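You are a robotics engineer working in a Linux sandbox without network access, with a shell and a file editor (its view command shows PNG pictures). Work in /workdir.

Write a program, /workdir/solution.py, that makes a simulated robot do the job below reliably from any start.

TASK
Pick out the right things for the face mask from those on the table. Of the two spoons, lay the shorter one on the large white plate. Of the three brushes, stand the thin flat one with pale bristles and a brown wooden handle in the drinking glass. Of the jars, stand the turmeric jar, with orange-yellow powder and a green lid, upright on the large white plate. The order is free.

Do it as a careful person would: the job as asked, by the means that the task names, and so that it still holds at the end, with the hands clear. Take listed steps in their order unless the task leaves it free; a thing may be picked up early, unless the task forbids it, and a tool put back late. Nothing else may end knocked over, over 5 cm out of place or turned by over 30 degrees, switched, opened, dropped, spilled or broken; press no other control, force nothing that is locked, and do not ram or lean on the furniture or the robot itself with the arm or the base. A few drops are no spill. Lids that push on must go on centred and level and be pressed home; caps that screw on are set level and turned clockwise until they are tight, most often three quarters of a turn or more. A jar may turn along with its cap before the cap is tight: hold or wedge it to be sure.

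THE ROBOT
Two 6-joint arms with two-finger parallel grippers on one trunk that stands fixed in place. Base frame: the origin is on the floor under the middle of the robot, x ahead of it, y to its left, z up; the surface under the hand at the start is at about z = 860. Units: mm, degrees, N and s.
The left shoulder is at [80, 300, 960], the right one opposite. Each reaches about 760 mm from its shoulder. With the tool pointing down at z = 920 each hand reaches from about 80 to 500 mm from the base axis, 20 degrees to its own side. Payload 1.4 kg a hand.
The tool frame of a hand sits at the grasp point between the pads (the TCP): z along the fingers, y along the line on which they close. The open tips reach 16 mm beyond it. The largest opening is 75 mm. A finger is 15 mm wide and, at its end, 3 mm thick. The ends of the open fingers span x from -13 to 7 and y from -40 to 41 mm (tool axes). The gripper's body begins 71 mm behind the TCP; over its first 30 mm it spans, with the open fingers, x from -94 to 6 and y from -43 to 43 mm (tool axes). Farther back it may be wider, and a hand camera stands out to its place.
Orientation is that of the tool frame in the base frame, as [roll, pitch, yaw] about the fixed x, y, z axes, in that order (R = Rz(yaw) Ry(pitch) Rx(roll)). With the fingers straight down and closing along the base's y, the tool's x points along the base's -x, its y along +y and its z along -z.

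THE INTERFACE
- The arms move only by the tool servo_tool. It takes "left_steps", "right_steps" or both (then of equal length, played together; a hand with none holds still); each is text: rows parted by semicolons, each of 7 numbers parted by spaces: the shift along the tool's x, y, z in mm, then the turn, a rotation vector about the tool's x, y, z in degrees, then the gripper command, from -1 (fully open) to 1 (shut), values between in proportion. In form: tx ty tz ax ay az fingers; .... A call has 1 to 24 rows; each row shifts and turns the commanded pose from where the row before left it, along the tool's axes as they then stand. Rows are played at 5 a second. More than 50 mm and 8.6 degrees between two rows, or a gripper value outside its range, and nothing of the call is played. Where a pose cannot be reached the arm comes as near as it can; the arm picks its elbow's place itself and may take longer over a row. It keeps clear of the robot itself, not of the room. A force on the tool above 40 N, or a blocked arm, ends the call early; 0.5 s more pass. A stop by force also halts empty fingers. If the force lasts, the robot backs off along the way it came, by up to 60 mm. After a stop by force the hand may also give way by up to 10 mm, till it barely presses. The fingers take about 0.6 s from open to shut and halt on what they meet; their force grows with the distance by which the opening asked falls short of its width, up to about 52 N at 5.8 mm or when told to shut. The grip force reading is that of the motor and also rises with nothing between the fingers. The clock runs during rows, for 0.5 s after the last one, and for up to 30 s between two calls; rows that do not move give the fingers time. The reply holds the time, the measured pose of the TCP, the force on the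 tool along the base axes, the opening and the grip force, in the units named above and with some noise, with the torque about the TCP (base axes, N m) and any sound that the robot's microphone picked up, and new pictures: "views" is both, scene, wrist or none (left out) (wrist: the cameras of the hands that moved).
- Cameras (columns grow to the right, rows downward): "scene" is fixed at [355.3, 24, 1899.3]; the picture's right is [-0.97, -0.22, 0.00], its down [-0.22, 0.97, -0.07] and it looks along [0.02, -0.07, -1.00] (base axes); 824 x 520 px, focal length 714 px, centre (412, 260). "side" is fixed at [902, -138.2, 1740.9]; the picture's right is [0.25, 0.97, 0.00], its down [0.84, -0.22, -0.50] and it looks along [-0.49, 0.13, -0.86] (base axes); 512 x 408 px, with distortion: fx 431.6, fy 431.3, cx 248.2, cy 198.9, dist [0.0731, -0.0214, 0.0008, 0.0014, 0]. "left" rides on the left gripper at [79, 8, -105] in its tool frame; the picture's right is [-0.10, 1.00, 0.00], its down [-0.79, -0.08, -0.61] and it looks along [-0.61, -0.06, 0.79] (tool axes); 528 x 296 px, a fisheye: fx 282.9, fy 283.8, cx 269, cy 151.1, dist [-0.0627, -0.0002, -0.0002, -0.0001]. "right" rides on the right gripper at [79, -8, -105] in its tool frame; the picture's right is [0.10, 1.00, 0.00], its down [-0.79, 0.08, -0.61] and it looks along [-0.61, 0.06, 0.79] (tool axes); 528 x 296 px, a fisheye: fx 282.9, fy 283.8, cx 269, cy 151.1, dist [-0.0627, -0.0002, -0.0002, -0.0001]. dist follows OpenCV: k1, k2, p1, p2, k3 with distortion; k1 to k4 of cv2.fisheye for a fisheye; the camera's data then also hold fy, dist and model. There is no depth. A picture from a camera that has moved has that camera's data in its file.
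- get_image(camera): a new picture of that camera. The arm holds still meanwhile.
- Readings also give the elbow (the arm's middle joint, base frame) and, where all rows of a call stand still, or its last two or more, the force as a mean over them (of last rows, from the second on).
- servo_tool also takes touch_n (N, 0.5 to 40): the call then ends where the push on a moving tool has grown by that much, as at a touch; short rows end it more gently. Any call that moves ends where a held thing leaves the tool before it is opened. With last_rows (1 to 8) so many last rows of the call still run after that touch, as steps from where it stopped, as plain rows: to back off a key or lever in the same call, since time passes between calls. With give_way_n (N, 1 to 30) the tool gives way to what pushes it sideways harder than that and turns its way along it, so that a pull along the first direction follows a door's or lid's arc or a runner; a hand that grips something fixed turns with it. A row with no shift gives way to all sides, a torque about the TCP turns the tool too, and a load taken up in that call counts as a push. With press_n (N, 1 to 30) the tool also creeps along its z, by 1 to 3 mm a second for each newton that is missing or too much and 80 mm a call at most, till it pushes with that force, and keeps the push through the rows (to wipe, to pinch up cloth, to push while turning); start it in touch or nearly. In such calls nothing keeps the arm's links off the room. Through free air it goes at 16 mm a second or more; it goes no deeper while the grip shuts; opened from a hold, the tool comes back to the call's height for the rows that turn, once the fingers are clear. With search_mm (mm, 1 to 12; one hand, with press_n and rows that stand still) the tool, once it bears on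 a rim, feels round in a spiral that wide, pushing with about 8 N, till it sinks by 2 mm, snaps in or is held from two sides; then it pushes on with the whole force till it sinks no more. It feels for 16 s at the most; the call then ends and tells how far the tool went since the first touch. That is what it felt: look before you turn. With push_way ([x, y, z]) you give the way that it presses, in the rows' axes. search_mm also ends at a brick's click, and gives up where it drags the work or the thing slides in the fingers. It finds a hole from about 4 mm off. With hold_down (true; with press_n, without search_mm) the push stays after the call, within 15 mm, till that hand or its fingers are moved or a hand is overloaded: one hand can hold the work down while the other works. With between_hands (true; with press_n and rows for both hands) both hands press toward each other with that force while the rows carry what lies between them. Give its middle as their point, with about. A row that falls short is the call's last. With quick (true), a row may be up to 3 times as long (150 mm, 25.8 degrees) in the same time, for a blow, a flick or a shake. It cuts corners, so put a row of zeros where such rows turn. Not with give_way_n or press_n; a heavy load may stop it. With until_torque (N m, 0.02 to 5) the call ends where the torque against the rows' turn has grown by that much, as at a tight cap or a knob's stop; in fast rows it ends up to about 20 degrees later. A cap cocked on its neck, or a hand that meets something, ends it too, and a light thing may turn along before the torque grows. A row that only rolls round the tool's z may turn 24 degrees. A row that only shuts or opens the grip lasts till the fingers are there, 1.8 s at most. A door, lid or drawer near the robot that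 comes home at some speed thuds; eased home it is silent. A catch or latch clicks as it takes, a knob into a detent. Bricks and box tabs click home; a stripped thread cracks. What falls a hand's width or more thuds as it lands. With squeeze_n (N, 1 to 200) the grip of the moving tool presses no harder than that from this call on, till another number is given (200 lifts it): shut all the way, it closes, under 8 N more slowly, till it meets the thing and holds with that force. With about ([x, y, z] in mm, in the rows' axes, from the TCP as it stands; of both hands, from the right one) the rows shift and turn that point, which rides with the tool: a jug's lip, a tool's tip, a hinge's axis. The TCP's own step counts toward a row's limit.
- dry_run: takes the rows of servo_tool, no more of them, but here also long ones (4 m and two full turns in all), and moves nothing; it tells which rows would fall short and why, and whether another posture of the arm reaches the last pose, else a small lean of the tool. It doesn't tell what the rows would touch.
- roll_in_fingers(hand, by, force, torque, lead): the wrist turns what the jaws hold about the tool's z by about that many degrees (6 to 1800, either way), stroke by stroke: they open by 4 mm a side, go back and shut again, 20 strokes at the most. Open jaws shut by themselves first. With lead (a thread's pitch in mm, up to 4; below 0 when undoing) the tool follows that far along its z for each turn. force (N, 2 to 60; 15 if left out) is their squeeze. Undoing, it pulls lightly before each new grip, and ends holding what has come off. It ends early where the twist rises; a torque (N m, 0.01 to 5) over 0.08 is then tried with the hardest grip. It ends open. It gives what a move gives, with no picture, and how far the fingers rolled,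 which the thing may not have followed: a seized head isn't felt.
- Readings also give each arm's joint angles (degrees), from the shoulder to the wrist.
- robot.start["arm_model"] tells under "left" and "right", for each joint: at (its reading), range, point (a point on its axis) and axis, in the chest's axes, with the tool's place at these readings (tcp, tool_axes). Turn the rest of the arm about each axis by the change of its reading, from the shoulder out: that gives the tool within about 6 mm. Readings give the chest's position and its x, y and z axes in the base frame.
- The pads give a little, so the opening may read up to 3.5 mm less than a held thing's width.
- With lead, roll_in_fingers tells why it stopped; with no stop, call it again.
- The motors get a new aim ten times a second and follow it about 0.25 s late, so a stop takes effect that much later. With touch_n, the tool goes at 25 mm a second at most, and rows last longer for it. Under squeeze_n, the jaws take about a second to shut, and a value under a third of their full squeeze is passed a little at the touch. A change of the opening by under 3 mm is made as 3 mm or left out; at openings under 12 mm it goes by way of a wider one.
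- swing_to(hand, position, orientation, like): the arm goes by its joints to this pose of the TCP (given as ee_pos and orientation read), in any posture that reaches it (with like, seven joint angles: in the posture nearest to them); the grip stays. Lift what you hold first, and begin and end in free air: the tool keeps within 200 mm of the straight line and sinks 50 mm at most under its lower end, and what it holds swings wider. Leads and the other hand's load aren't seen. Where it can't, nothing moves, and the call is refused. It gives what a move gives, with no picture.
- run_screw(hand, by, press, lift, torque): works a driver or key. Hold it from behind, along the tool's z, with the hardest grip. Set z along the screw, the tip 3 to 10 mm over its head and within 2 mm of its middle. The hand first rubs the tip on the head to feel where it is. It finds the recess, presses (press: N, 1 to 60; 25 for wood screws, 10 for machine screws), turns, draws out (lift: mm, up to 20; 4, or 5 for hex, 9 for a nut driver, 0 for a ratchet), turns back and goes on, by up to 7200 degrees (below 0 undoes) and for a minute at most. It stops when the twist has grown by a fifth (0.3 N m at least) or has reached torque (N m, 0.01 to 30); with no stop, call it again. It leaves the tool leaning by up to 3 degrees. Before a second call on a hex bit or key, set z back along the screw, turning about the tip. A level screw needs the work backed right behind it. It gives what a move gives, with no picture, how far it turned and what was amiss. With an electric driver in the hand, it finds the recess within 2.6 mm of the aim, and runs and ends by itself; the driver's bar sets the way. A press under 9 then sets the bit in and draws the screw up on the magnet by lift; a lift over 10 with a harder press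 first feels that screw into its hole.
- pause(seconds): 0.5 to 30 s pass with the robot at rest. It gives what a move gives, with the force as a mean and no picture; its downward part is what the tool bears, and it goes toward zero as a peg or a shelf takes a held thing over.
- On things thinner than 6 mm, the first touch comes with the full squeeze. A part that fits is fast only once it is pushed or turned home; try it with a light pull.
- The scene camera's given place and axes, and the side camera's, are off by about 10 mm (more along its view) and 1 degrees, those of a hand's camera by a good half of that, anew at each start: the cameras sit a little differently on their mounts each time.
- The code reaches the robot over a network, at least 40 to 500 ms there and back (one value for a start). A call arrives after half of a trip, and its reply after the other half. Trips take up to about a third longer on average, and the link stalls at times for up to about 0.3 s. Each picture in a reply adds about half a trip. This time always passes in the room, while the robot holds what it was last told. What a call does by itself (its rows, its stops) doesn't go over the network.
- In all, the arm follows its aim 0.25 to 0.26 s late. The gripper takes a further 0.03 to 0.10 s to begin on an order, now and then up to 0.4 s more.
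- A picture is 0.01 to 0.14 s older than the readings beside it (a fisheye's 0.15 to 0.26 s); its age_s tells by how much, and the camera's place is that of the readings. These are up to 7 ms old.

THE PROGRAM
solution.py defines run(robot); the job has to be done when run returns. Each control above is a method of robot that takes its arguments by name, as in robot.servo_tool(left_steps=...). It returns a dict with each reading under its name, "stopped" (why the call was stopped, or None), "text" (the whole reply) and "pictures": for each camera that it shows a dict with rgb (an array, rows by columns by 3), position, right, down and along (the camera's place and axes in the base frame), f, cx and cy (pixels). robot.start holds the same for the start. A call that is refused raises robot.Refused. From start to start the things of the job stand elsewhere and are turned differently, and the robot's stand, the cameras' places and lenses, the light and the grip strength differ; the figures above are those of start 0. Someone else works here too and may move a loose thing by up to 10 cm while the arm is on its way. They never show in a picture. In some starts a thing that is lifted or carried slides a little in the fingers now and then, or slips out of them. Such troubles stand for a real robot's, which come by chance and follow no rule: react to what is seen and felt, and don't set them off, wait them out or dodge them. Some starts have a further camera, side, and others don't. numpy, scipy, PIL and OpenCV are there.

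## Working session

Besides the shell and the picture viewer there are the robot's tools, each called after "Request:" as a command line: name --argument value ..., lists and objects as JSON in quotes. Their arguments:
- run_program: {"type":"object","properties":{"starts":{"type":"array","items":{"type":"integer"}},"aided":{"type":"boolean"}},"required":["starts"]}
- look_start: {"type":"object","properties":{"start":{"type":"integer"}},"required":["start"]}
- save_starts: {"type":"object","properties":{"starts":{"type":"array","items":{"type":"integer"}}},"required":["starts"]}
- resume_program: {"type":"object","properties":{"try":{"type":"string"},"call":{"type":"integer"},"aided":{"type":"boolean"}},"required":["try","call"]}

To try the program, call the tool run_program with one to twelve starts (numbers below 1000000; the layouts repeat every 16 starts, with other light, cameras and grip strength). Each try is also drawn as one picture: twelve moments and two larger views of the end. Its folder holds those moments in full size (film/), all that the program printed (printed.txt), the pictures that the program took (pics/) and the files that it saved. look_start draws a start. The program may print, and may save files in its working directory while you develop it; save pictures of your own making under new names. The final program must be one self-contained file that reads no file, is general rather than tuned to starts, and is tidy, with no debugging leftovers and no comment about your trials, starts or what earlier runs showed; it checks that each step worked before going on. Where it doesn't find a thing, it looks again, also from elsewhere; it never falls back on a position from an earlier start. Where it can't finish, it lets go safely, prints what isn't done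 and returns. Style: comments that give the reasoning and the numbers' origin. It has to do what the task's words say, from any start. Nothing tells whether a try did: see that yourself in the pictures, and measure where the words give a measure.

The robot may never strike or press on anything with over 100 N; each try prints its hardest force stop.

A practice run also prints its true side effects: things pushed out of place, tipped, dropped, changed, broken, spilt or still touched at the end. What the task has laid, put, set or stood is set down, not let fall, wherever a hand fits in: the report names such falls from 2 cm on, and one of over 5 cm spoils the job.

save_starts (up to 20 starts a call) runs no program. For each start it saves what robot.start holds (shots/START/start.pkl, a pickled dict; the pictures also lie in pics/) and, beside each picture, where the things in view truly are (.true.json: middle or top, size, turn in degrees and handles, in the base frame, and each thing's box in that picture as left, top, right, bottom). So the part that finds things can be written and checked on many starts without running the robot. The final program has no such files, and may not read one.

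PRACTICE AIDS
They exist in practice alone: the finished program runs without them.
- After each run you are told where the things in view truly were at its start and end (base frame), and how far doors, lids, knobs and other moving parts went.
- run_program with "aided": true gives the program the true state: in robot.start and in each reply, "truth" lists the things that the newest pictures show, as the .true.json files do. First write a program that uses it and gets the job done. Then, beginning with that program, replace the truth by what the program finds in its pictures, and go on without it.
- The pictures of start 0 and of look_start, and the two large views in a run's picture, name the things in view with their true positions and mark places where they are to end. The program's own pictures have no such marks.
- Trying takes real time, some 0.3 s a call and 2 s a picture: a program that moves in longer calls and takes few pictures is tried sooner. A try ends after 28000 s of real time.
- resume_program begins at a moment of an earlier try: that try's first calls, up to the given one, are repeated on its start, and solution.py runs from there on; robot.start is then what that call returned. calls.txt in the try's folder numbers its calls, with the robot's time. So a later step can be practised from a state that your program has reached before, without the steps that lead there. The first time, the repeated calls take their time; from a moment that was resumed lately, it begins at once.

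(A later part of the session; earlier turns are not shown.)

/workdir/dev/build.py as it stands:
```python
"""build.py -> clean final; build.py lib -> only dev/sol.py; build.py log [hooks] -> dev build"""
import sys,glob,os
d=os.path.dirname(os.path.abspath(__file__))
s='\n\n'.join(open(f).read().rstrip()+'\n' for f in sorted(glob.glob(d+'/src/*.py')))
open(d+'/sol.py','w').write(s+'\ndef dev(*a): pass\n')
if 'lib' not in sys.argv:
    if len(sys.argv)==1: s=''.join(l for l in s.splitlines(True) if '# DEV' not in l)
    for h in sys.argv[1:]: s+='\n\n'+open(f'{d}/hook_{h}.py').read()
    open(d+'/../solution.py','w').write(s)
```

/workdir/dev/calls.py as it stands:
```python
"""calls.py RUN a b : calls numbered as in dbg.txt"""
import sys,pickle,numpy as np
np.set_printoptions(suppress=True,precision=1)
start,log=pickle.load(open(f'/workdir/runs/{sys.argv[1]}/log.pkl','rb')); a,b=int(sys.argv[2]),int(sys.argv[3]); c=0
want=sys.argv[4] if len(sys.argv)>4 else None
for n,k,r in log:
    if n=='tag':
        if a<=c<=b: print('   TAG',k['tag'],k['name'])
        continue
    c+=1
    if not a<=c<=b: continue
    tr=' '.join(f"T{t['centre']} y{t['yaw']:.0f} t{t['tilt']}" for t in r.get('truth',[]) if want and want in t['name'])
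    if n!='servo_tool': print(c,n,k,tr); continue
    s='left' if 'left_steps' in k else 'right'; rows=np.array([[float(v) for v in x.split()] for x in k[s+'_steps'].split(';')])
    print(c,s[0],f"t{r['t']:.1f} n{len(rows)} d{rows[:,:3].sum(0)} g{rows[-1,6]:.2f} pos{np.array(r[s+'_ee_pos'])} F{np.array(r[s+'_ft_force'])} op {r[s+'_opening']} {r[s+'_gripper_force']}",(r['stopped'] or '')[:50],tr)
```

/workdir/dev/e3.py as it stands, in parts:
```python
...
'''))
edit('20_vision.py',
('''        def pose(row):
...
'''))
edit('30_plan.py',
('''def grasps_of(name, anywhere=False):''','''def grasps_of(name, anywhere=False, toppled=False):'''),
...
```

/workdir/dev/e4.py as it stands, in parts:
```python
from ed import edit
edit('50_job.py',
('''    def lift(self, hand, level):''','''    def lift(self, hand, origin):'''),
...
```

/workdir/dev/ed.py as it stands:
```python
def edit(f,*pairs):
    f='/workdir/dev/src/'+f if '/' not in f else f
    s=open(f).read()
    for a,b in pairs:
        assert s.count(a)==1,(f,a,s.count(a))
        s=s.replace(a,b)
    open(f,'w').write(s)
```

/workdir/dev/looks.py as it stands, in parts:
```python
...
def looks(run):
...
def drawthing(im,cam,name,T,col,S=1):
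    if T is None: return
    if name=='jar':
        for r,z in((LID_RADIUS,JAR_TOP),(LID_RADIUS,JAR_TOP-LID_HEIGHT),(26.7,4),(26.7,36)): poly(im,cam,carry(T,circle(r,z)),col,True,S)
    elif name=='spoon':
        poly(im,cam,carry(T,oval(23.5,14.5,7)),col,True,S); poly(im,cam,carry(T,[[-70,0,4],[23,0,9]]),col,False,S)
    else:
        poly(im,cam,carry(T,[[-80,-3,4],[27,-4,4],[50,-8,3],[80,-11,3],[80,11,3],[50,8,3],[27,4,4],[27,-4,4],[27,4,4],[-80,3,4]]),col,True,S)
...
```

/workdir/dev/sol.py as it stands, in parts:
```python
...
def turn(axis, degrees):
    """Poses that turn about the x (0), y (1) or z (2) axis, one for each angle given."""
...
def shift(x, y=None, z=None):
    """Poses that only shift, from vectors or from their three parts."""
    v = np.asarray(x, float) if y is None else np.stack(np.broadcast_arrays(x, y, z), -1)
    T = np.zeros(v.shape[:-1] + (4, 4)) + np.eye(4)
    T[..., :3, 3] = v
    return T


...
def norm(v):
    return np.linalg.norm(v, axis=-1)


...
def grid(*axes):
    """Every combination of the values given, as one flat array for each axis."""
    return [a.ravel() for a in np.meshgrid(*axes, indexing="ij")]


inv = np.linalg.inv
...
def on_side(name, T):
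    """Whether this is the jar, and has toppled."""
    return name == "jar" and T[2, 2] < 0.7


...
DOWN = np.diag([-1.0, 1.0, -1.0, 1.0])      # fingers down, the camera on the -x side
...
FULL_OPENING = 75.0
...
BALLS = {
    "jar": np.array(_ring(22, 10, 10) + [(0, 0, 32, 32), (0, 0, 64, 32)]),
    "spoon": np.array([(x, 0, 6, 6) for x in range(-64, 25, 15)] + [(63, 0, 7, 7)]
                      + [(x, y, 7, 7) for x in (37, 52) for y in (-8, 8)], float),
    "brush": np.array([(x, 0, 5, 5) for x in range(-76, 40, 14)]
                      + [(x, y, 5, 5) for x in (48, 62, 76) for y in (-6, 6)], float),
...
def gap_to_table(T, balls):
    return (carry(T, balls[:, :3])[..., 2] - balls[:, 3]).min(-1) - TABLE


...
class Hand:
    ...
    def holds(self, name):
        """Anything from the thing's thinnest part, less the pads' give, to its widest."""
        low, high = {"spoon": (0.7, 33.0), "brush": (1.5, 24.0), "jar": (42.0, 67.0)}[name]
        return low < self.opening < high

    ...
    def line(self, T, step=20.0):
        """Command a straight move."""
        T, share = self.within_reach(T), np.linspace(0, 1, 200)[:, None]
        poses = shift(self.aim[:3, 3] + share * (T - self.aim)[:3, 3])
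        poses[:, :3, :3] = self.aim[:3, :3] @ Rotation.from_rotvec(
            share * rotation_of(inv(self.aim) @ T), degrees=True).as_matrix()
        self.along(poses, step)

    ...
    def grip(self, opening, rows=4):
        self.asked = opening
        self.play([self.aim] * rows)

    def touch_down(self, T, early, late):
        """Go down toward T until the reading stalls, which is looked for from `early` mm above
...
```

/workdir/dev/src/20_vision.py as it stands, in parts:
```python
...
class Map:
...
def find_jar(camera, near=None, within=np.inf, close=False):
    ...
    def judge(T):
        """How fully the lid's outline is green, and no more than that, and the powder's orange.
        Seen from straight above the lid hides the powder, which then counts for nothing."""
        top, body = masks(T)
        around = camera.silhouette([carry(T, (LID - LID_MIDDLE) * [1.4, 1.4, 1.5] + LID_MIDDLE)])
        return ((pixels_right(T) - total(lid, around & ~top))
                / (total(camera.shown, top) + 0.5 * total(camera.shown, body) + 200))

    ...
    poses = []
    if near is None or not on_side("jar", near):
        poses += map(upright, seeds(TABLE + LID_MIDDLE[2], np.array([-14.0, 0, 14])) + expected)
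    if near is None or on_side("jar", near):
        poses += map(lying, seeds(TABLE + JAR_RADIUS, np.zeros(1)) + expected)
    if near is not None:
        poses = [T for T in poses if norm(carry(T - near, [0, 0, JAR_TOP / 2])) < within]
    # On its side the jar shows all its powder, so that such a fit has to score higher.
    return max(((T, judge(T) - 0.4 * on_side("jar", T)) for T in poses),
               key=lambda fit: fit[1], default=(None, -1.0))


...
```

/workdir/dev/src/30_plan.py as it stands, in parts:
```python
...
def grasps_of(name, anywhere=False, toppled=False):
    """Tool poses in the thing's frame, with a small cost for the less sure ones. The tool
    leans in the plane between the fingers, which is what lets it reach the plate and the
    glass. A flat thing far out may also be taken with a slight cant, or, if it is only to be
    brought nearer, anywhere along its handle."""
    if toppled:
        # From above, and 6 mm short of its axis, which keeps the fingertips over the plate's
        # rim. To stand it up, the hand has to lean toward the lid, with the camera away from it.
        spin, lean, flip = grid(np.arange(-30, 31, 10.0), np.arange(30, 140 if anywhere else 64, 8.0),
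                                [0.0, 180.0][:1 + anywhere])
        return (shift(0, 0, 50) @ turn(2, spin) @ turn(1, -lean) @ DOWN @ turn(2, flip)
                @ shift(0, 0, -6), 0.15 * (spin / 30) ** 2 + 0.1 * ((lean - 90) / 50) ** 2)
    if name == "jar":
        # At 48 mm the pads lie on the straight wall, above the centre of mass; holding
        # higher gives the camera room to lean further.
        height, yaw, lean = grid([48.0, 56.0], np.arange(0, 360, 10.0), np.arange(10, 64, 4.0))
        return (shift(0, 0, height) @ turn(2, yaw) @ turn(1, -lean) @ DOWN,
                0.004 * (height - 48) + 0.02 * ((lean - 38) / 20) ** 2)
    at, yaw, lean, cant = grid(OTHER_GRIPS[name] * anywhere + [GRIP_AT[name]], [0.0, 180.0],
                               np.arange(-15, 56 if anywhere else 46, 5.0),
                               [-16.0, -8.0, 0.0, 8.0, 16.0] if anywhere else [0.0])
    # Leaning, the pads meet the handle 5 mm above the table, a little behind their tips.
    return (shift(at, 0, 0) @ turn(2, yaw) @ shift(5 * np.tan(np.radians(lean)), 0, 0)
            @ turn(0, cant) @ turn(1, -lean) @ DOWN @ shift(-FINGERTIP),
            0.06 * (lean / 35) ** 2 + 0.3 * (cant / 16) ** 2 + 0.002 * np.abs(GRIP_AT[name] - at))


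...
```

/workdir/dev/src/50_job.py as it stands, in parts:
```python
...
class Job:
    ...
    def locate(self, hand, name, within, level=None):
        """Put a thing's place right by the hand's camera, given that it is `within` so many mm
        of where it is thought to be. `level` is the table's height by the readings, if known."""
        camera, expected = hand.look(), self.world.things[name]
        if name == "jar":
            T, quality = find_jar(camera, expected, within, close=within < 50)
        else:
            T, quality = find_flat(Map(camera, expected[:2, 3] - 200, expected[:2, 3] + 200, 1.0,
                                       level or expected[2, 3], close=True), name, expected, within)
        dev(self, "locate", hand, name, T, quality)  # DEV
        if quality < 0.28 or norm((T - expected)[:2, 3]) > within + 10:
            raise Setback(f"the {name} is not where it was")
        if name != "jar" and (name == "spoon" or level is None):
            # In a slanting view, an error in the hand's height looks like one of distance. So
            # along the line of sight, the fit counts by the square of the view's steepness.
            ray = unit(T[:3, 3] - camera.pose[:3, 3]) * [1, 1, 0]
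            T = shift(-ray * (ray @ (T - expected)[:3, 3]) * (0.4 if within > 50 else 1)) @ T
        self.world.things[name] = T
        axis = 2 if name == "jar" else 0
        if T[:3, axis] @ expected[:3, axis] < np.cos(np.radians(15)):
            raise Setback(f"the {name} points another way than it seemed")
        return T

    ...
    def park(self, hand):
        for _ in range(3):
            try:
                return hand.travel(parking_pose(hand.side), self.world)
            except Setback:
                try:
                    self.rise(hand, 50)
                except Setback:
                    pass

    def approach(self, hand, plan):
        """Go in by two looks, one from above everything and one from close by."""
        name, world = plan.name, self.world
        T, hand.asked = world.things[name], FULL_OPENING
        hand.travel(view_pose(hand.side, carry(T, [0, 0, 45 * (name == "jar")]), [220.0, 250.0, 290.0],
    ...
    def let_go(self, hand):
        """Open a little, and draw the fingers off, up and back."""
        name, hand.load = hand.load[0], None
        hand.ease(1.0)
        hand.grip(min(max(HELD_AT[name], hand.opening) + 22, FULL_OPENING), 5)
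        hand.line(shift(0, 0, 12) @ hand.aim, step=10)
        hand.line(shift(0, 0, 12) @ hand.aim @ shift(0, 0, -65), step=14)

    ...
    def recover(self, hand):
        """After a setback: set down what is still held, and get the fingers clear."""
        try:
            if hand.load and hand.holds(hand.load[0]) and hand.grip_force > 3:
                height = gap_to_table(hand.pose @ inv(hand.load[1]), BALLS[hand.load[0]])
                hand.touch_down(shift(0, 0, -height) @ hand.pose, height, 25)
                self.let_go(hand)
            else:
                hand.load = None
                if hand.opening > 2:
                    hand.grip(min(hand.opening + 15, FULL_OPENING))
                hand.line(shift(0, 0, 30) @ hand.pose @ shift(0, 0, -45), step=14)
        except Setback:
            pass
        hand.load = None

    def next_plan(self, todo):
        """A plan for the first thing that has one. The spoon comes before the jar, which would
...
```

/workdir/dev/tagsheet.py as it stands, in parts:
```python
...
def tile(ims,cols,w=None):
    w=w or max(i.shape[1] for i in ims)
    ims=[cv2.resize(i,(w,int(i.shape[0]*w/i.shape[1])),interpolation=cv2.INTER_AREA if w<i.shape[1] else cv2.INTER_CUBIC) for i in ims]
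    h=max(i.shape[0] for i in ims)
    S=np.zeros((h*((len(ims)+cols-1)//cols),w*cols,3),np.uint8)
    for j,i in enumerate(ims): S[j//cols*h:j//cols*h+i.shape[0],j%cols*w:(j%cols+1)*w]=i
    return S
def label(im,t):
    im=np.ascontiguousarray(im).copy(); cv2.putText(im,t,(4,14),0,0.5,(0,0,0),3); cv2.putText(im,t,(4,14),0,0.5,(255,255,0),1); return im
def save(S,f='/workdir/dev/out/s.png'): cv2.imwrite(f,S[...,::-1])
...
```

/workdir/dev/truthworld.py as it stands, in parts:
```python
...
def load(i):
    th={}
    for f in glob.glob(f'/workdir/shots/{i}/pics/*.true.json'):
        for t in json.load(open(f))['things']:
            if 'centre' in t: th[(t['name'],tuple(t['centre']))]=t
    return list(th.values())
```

```bash
cd /workdir; for s in 1 2 4 5 8 11; do echo == $s; grep -v "  note\|survey\|offset jar\|goal" runs/018_start$s/dbg.txt | cut -c1-150; done
```

```text
== 1
TOPPLE at [538.6 134.9] heading 87.21372218672767 on plate False
  7 t17 locate jar q0.81 [451.1  56.3 858.9] y0 d[ 5.5  8.1 -1.1] TRUE [450.  63. 906.] y-117 t0
 10 t22 locate jar q0.27 [458.4  56.5 852. ] y0 d[ 7.3  0.2 -6.8] TRUE [450.  63. 906.] y-117 t0
topple setback the jar is not where it was
 18 t42 plan jar left cost 0.11 lean 50 direct
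 20 t48 locate jar q0.76 [451.2  52.2 859.3] y0 d[ 5.6  4.  -0.7] TRUE [450.  63. 906.] y-117 t0
 22 t52 locate jar q0.72 [450.6  58.9 862.5] y0 d[-0.6  6.7  3.2] TRUE [450.  63. 906.] y-117 t0
 25 t57 locate jar q0.79 [448.9  60.1 862.7] y0 d[-1.6  1.2  0.2] TRUE [450.  63. 906.] y-117 t0
 25 t57 off jar [ 0.8 -1.6 -0.4]
 26 t61 grip jar 61.0 F51.3 offset [ 3.3 11.9]
 47 t95 down jar True rest [687.1 236.7 866. ] y50 miss [ 4.9 -0.2  3. ] op 61.0 TRUE [689. 234. 913.] y-68 t2
Not done: lay the shorter spoon on the plate
Not done: stand the flat brush in the glass
== 2
TOPPLE at [502.8 -26.9] heading 68.32639203669856 on plate False
  7 t16 locate jar q0.73 [418.7 -59.3 863.1] y0 d[-15.3 -22.7   3.1] TRUE [419. -41. 906.] y173 t0
 10 t21 locate jar q1.07 [418.6 -55.2 865.6] y0 d[-0.1  4.1  2.5] TRUE [419. -41. 906.] y173 t0
 15 t28 locate jar q1.19 [419.3 -51.8 866.8] y0 d[0.7 3.4 1.2] TRUE [420. -45. 906.] y167 t0
 15 t28 off jar [ 0.3 -3.3 -2.4]
 16 t31 grip jar 60.6 F51.8 offset [-14.7 -15.2]
 32 t53 down jar True rest [485.1 -71.5 890.5] y133 miss [ 0.6 -1.5  4.5] op 59.4 TRUE [502. -30. 899.] y-111 t78
 42 t73 plan jar left cost 0.58 lean 62 direct
 44 t81 locate jar q1.18 [489.4 -82.1 897. ] y70 d[3. 0. 6.] TRUE [503. -28. 891.] y173 t90
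 47 t85 locate jar q0.97 [490.4 -77.1 895. ] y70 d[ 1.  5. -2.] TRUE [503. -28. 891.] y173 t90
 50 t90 locate jar q1.13 [483.4 -75.1 898. ] y70 d[-7.  2.  3.] TRUE [500. -29. 890.] y158 t91
 50 t90 off jar [ 5.1 -6.6 -0.1]
 54 t96 locate jar q1.06 [483.4 -75.1 899. ] y70 d[0. 0. 1.] TRUE [500. -29. 890.] y158 t91
 54 t96 off jar [-0.8  0.7 -0.5]
 55 t99 grip jar 60.9 F51.9 offset [-16.2 -11.7]
 57 t103 setback jar stopped in row 3 (left hand): the held thing left the tool; the commanded pose is now the measured one at [490.  -24.2 948.2] op 
 60 t110 plan jar left cost 0.37 lean 62 direct
 62 t117 locate jar q1.24 [470.5 -72.  896. ] y68 d[ 3.1 -3.9  7. ] TRUE [486. -17. 890.] y156 t91
 66 t122 locate jar q1.00 [469.5 -65.  896. ] y68 d[-1.  7.  0.] TRUE [486. -17. 890.] y156 t91
 69 t127 locate jar q1.11 [467.5 -63.  899. ] y68 d[-2.  2.  3.] TRUE [486. -18. 890.] y156 t91
 69 t127 off jar [ 4.7 -3.4 -1.2]
 70 t131 grip jar 60.9 F51.5 offset [-16.2  -9.9]
 89 t158 down jar True rest [661.3  53.8 866. ] y-10 miss [ 5.9 -2.  11. ] op 60.9 TRUE [667.  49. 914.] y155 t3
Not done: lay the shorter spoon on the plate
Not done: stand the flat brush in the glass
== 4
TOPPLE at [519.4 -43.6] heading 235.3168162197543 on plate False
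  7 t18 locate jar q0.93 [445.9 -37.5 851.4] y0 d[-10.8  15.7  -8.6] TRUE [445. -41. 906.] y-167 t0
 10 t23 locate jar q0.72 [448.9 -39.2 853.6] y0 d[ 3.  -1.6  2.2] TRUE [445. -41. 906.] y-167 t0
 13 t28 locate jar q0.84 [447.3 -38.7 856.5] y0 d[-1.5  0.5  3. ] TRUE [445. -41. 906.] y-167 t0
 13 t28 off jar [ 2.5 -0.5 -1.8]
 14 t32 grip jar 60.7 F51.3 offset [-9.4 14.6]
 32 t60 down jar True rest [546.7  -4.1 888.1] y-30 miss [ 2.8 -0.7 -6.7] op 60.7 TRUE [519. -44. 905.] y157 t66
 42 t84 plan jar right cost 0.69 lean -46 STAGED
 44 t91 locate jar q0.60 [554.4 -16.1 895. ] y-122 d[0.3 7.2 6. ] TRUE [523. -67. 890.] y149 t91
 48 t98 locate jar q0.57 [554.7 -19.9 897. ] y-123 d[ 0.3 -3.8  2. ] TRUE [523. -67. 890.] y149 t91
 51 t104 locate jar q0.56 [551.7 -19.9 895. ] y-123 d[-3.  0. -2.] TRUE [523. -67. 890.] y149 t91
 51 t104 off jar [-2.2  3.1 -1.5]
 52 t109 grip jar 61.0 F50.6 offset [-10.6  16.3]
 70 t137 down jar True rest [496.6  24.  890. ] y-150 miss [3.8 3.  6.2] op 61.0 TRUE [456.  -4. 891.] y121 t93
 76 t150 plan jar left cost 0.11 lean 54 direct
 79 t160 locate jar q0.86 [498.1  28.7 882. ] y-147 d[ -4.4   6.  -10. ] TRUE [458.  -3. 890.] y121 t91
 81 t164 locate jar q0.33 [497.9  32.4 886. ] y-148 d[-0.2  3.7  4. ] TRUE [458.  -3. 890.] y121 t91
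 85 t172 locate jar q0.50 [501.9  32.4 886. ] y-148 d[4. 0. 0.] TRUE [458.  -3. 890.] y121 t91
 85 t172 off jar [ 2.3 -2.8  3.3]
 86 t176 grip jar 59.7 F51.2 offset [-10.8  19.5]
110 t216 down jar True rest [641.4  93.6 866. ] y-20 miss [ 3.9 -1.  -4.8] op 59.7 TRUE [640.  90. 914.] y-125 t5
Not done: lay the shorter spoon on the plate
Not done: stand the flat brush in the glass
== 5
TOPPLE at [550.  213.2] heading 199.1515248516537 on plate True
  7 t16 locate jar q1.56 [371.5 -48.9 858.9] y0 d[  8.1 -22.   -1.1] TRUE [374. -32. 906.] y3 t0
  9 t19 locate jar q1.21 [373.4 -42.8 856.8] y0 d[ 1.9  6.1 -2.1] TRUE [374. -32. 906.] y3 t0
 12 t23 locate jar q1.46 [373.2 -39.8 857.9] y0 d[-0.1  3.   1.2] TRUE [374. -32. 906.] y3 t0
 12 t23 off jar [ 0.5 -3.3 -1.6]
 13 t27 grip jar 61.4 F58.6 offset [  9.9 -12.9]
 35 t56 down jar True rest [595.4 228.9 889.7] y-23 miss [ 3.6 -0.5  2.2] op 61.1 TRUE [561. 217. 917.] y-19 t48
 45 t75 plan jar left cost 0.76 lean -62 STAGED
 47 t82 locate jar q0.69 [585.1 233.5 900. ] y-170 d[ 3.3 11.6  8. ] TRUE [532. 232. 902.] y57 t83
 50 t86 locate jar q0.34 [582.1 236.5 901. ] y-170 d[-3.  3.  1.] TRUE [532. 232. 902.] y57 t83
 53 t91 locate jar q0.40 [582.1 242.5 901. ] y-170 d[0. 6. 0.] TRUE [532. 232. 902.] y57 t83
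 53 t91 off jar [0.6 6.3 1.3]
 54 t96 grip jar 61.6 F58.4 offset [10.1 -2.6]
 71 t119 down jar True rest [513.9 416.1 890. ] y135 miss [ 5.5  1.9 10.7] op 61.4 TRUE [483. 449. 896.] y13 t82
 77 t130 plan jar left cost 0.13 lean 54 direct
 79 t135 locate jar q1.03 [529.4 422.8 901. ] y136 d[ 7. 17. 12.] TRUE [486. 453. 891.] y45 t90
 81 t139 locate jar q0.85 [525.5 431.3 899. ] y139 d[-3.8  8.5 -2. ] TRUE [486. 453. 891.] y45 t90
 84 t144 locate jar q1.03 [523.5 428.3 895. ] y139 d[-2. -3. -4.] TRUE [485. 452. 890.] y50 t91
 84 t144 off jar [-4.3 -4.5  0.6]
 85 t147 grip jar 59.5 F59.0 offset [10.5  4.9]
108 t178 down jar True rest [572.6 177.7 866. ] y0 miss [ 7.6 -1.4  3.4] op 59.5 TRUE [575. 176. 913.] y-166 t3
Not done: lay the shorter spoon on the plate
Not done: stand the flat brush in the glass
== 8
TOPPLE at [534.6  71. ] heading 117.29418529166948 on plate False
  7 t18 locate jar q1.42 [487.   51.4 851. ] y0 d[-15.5   0.6  -9. ] TRUE [482.  54. 906.] y152 t0
 10 t23 locate jar q1.48 [486.5  51.6 854.5] y0 d[-0.5  0.3  3.5] TRUE [482.  54. 906.] y152 t0
 13 t28 locate jar q1.56 [487.1  52.4 855.5] y0 d[0.6 0.8 1. ] TRUE [482.  54. 906.] y152 t0
 13 t28 off jar [-0.6 -0.9 -1.7]
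 14 t32 grip jar 61.0 F59.0 offset [-15.3   1.7]
 36 t67 down jar True rest [556.6  28.3 888.1] y63 miss [ 2.3 -1.4 -9.5] op 61.0 TRUE [533.  62. 905.] y-139 t67
 46 t90 plan jar left cost 0.94 lean -62 STAGED
 48 t97 locate jar q0.68 [580.8  38.5 884. ] y120 d[-2. -3. -5.] TRUE [553.  86. 891.] y28 t90
 50 t101 locate jar q0.49 [583.1  42.3 887. ] y121 d[2.3 3.8 3. ] TRUE [553.  86. 891.] y28 t90
 53 t106 locate jar q0.44 [584.4  46.1 888. ] y122 d[1.3 3.8 1. ] TRUE [553.  86. 891.] y28 t90
 53 t106 off jar [ 1.   3.1 -2.1]
 54 t111 grip jar 61.4 F59.4 offset [-14.5   4. ]
 78 t150 down jar True rest [579.  318.4 890. ] y120 miss [ 4.3  0.5 -4.4] op 61.4 TRUE [556. 363. 891.] y32 t90
 84 t163 plan jar left cost 0.12 lean 54 direct
 86 t169 locate jar q1.07 [579. 312. 887.] y118 d[-4.4 -9.7 -5. ] TRUE [555. 362. 891.] y26 t90
 89 t175 locate jar q0.96 [579.8 316.5 889. ] y120 d[0.7 4.5 2. ] TRUE [555. 362. 891.] y26 t90
 92 t181 locate jar q0.99 [581.4 313.7 887. ] y119 d[ 1.6 -2.8 -2. ] TRUE [555. 362. 891.] y26 t90
 92 t181 off jar [-0.8  0.9  2.8]
 93 t185 grip jar 61.2 F58.4 offset [-15.2   1.3]
117 t225 down jar True rest [668.2 154.2 866. ] y-10 miss [ 4.  -1.  -6.6] op 61.2 TRUE [665. 151. 913.] y175 t3
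Not done: lay the shorter spoon on the plate
Not done: stand the flat brush in the glass
== 11
TOPPLE at [646.6 174.7] heading 93.1784682966114 on plate True
  7 t16 locate jar q1.29 [472.4 -41.3 856.8] y0 d[ 13.4 -12.9  -3.2] TRUE [462. -41. 906.] y-60 t0
 10 t20 locate jar q1.20 [472.3 -44.1 858.3] y0 d[-0.1 -2.8  1.5] TRUE [462. -41. 906.] y-60 t0
 15 t26 locate jar q1.54 [465.3 -44.3 860.2] y0 d[-7.  -0.2  1.9] TRUE [462. -41. 906.] y-60 t0
 15 t26 off jar [ 7.5  1.2 -4. ]
 19 t30 locate jar q1.33 [467.5 -46.4 858.9] y0 d[ 2.2 -2.1 -1.3] TRUE [462. -41. 906.] y-60 t0
 19 t30 off jar [-2.9  1.9  1.5]
 20 t34 grip jar 61.1 F51.6 offset [  8.5 -18. ]
 47 t66 down jar True rest [649.3 126.8 894.1] y52 miss [  1.8  -1.6 -11.6] op 60.3 TRUE [637. 173. 911.] y8 t66
 57 t85 plan jar left cost 1.05 lean -62 STAGED
 59 t92 locate jar q0.84 [658.2 137.7 891. ] y94 d[-3.4 -0.9  1. ] TRUE [649. 188. 897.] y2 t90
 62 t97 locate jar q0.56 [657.4 136.  891. ] y96 d[-0.9 -1.7  0. ] TRUE [649. 188. 897.] y2 t90
 67 t104 locate jar q0.49 [654.2 132.7 891. ] y94 d[-3.1 -3.3  0. ] TRUE [649. 188. 896.] y1 t91
 67 t104 off jar [-3.6 -5.4  1.5]
 68 t108 grip jar 60.9 F52.6 offset [  4.8 -21. ]
 71 t114 setback jar stopped in row 3 (left hand): the held thing left the tool; the commanded pose is now the measured one at [648.9 185.3 943.3] op 
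 74 t119 plan  NONE
 75 t119 plan  NONE
Not done: lay the shorter spoon on the plate
Not done: stand the turmeric jar on the plate
Not done: stand the flat brush in the glass
```

```bash
cd /workdir/dev; python3 calls.py 018_start2 53 58 turm | cut -c1-200; python3 calls.py 018_start11 66 72 turm | cut -c1-200; cat > multi.py <<'E'
"""multi.py run:name:a:b ... : wrist looks of several runs with the fit drawn"""
from looks import *
ims=[]
for arg in sys.argv[1:]:
    run,name,a,b=arg.split(':')
    for k,cam,tr in looks(run):
        if k['name']==name and int(a)<=k['call']<=int(b):
            im=np.ascontiguousarray(cam.rgb.astype(np.uint8))
            drawthing(im,cam,name,k['world']['things'][name],(0,0,255)); drawthing(im,cam,name,k['T'],(255,0,0))
            ims.append(label(im,f"{run[4:]} {k['call']} q{k['x']:.2f}"))
save(tile(ims,3,480))
E
python3 multi.py 018_start1:jar:7:10 018_start2:jar:54:54 018_start11:jar:67:67 018_start4:jar:81:85
```

```text
53 l t95.8 n3 d[ 2.1 -1.3 -3.6] g-1.00 pos[500.  -25.4 905. ] F[-1.1  0.8 -1.8] op 75.0 0.0  T[500.0, -29.0, 890.0] y158 t91
54 get_image {'camera': 'left'} T[500.0, -29.0, 890.0] y158 t91
   TAG locate jar
   TAG off jar
   TAG offset jar
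55 l t99.3 n7 d[0. 0. 0.] g1.00 pos[499.3 -23.8 905.9] F[ 4.8 -1.3 -0.1] op 60.9 51.9  T[499.0, -27.0, 890.0] y160 t90
   TAG grip jar
56 l t101.0 n5 d[ 17.    7.  -26.4] g1.00 pos[486.6 -20.4 920.2] F[-0.5 -0.6 -4.2] op 60.9 52.0  T[486.0, -23.0, 904.0] y165 t89
57 l t103.3 n3 d[ 4.2 -1.7 -6.3] g1.00 pos[490.  -24.2 948.2] F[-4.3  1.8 -1.9] op 0.0 35.3 stopped in row 3 (left hand): the held thing left  T[486.0, -18.0, 890.0] y156 t91
   TAG setback jar
58 l t105.6 n8 d[ 11.8   6.7 -74.3] g1.00 pos[ 493.9   -1.9 1024.6] F[-8.1  1.8 -4.3] op 0.0 34.9  T[486.0, -17.0, 890.0] y156 t91
66 l t103.5 n3 d[ 1.7 -2.5 -0.7] g-1.00 pos[652.8 186.9 899. ] F[-0.2 -1.   2.6] op 75.0 0.1  T[649.0, 188.0, 896.0] y1 t91
67 get_image {'camera': 'left'} T[649.0, 188.0, 896.0] y1 t91
   TAG locate jar
   TAG off jar
   TAG offset jar
68 l t108.0 n7 d[0. 0. 0.] g1.00 pos[654.8 186.2 897.5] F[0.9 0.2 1.9] op 60.9 52.6  T[658.0, 188.0, 897.0] y3 t90
   TAG grip jar
69 l t109.8 n6 d[-16.4  11.8 -33.9] g1.00 pos[633.1 189.1 900.5] F[ 2.5  1.  -3.8] op 60.9 51.9  T[636.0, 191.0, 898.0] y5 t90
70 l t111.2 n4 d[-7.3 14.5 -9.5] g1.00 pos[637.6 188.5 925.2] F[-4.8  0.5 -3.7] op 60.9 52.1  T[640.0, 190.0, 923.0] y5 t90
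71 l t113.5 n3 d[-3.2  6.7  0.1] g1.00 pos[648.9 185.3 943.3] F[ 1.1  0.5 -0.4] op 0.0 39.0 stopped in row 3 (left hand): the held thing left  T[720.0, 214.0, 897.0] y-175 t90
   TAG setback jar
72 l t114.1 n8 d[-12.3  15.3 -67.7] g1.00 pos[648.6 187.  943.4] F[-0.2 -0.6 -2.4] op 0.0 38.5 stopped in row 1 (left hand): the held thing left  T[720.0, 214.0, 897.0] y-175 t90
```

View /workdir/dev/out/s.png

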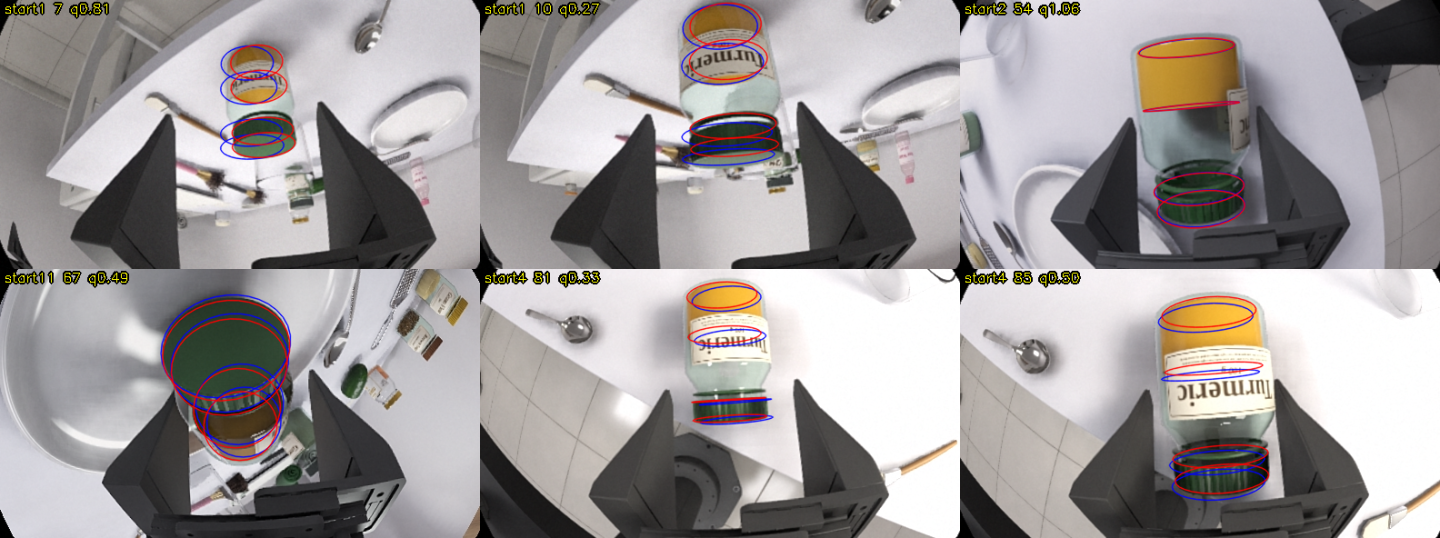

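```bash
cd /workdir/dev; cat > e5.py <<'E'
from ed import edit
edit('20_vision.py',
('judge(T) - 0.4 * on_side("jar", T)) for T in poses),','judge(T) - 0.4 * (near is None and on_side("jar", T))) for T in poses),'))
edit('30_plan.py',
('''        # From above, and 6 mm short of its axis, which keeps the fingertips over the plate's
        # rim. To stand it up, the hand has to lean toward the lid, with the camera away from it.
        spin, lean, flip = grid(np.arange(-30, 31, 10.0), np.arange(30, 140 if anywhere else 64, 8.0),
                                [0.0, 180.0][:1 + anywhere])
        return (shift(0, 0, 50) @ turn(2, spin) @ turn(1, -lean) @ DOWN @ turn(2, flip)
                @ shift(0, 0, -6), 0.15 * (spin / 30) ** 2 + 0.1 * ((lean - 90) / 50) ** 2)
''','''        # From above; beside the plate 6 mm short of its axis, which keeps the fingertips over
        # the rim. To stand it up, the hand leans toward the lid, with the camera away from it.
        spin, lean, flip, depth = grid(
            np.arange(-30, 31, 10.0), np.arange(30, 140 if anywhere else 64, 8.0),
            [0.0, 180.0] if anywhere else [0.0], [3.0, -6.0])
        return (shift(0, 0, 50) @ turn(2, spin) @ turn(1, -lean) @ DOWN @ turn(2, flip)
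                @ shift(0, 0, depth),
                0.15 * (spin / 30) ** 2 + 0.1 * ((lean - 90) / 50) ** 2 + 0.25 * (depth < 0))
'''))
edit('50_job.py',
('''        if quality < 0.28 or norm((T - expected)[:2, 3]) > within + 10:
''','''        # The jar scores as little as 0.25 where its label is toward the camera.
        if quality < (0.12 if name == "jar" else 0.28) or norm((T - expected)[:2, 3]) > within + 10:
'''),
('''        try:
            if hand.load and hand.holds(hand.load[0]) and hand.grip_force > 3:
                height = gap_to_table(hand.pose @ inv(hand.load[1]), BALLS[hand.load[0]])
                hand.touch_down(shift(0, 0, -height) @ hand.pose, height, 25)
                self.let_go(hand)
            else:
                hand.load = None
                if hand.opening > 2:
                    hand.grip(min(hand.opening + 15, FULL_OPENING))
                hand.line(shift(0, 0, 30) @ hand.pose @ shift(0, 0, -45), step=14)
        except Setback:
            pass
        hand.load = None
''','''        for _ in range(3):
            try:
                if hand.load and hand.holds(hand.load[0]) and hand.grip_force > 3:
                    height = gap_to_table(hand.pose @ inv(hand.load[1]), BALLS[hand.load[0]])
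                    hand.touch_down(shift(0, 0, -height) @ hand.pose, height, 25)
                    return self.let_go(hand)
                hand.load = None
                hand.grip(min(hand.opening + 15, FULL_OPENING))
                return hand.line(shift(0, 0, 30) @ hand.pose @ shift(0, 0, -45), step=14)
            except Setback:
                pass
        hand.load = None
'''))
E
python3 e5.py; python3 build.py log dev; python3 mcl.py 2
```

```text
32 direct <1 7 any <1 24 none 0 time 2.3 5.1
0/0 [574.  56.]P h-97 1.23; 1/1 [583. 125.] h56 1.06; 4/0 [612. 130.]P h29 1.61; 6/0 [ 552. -223.] h135 1.01; 6/1 [572. -20.]P h16 1.24; 9/1 [572.  30.] h151 1.26; 14/0 [ 553. -128.] h108 1.1; 15/0 [557.  89.] h124 1.12
```

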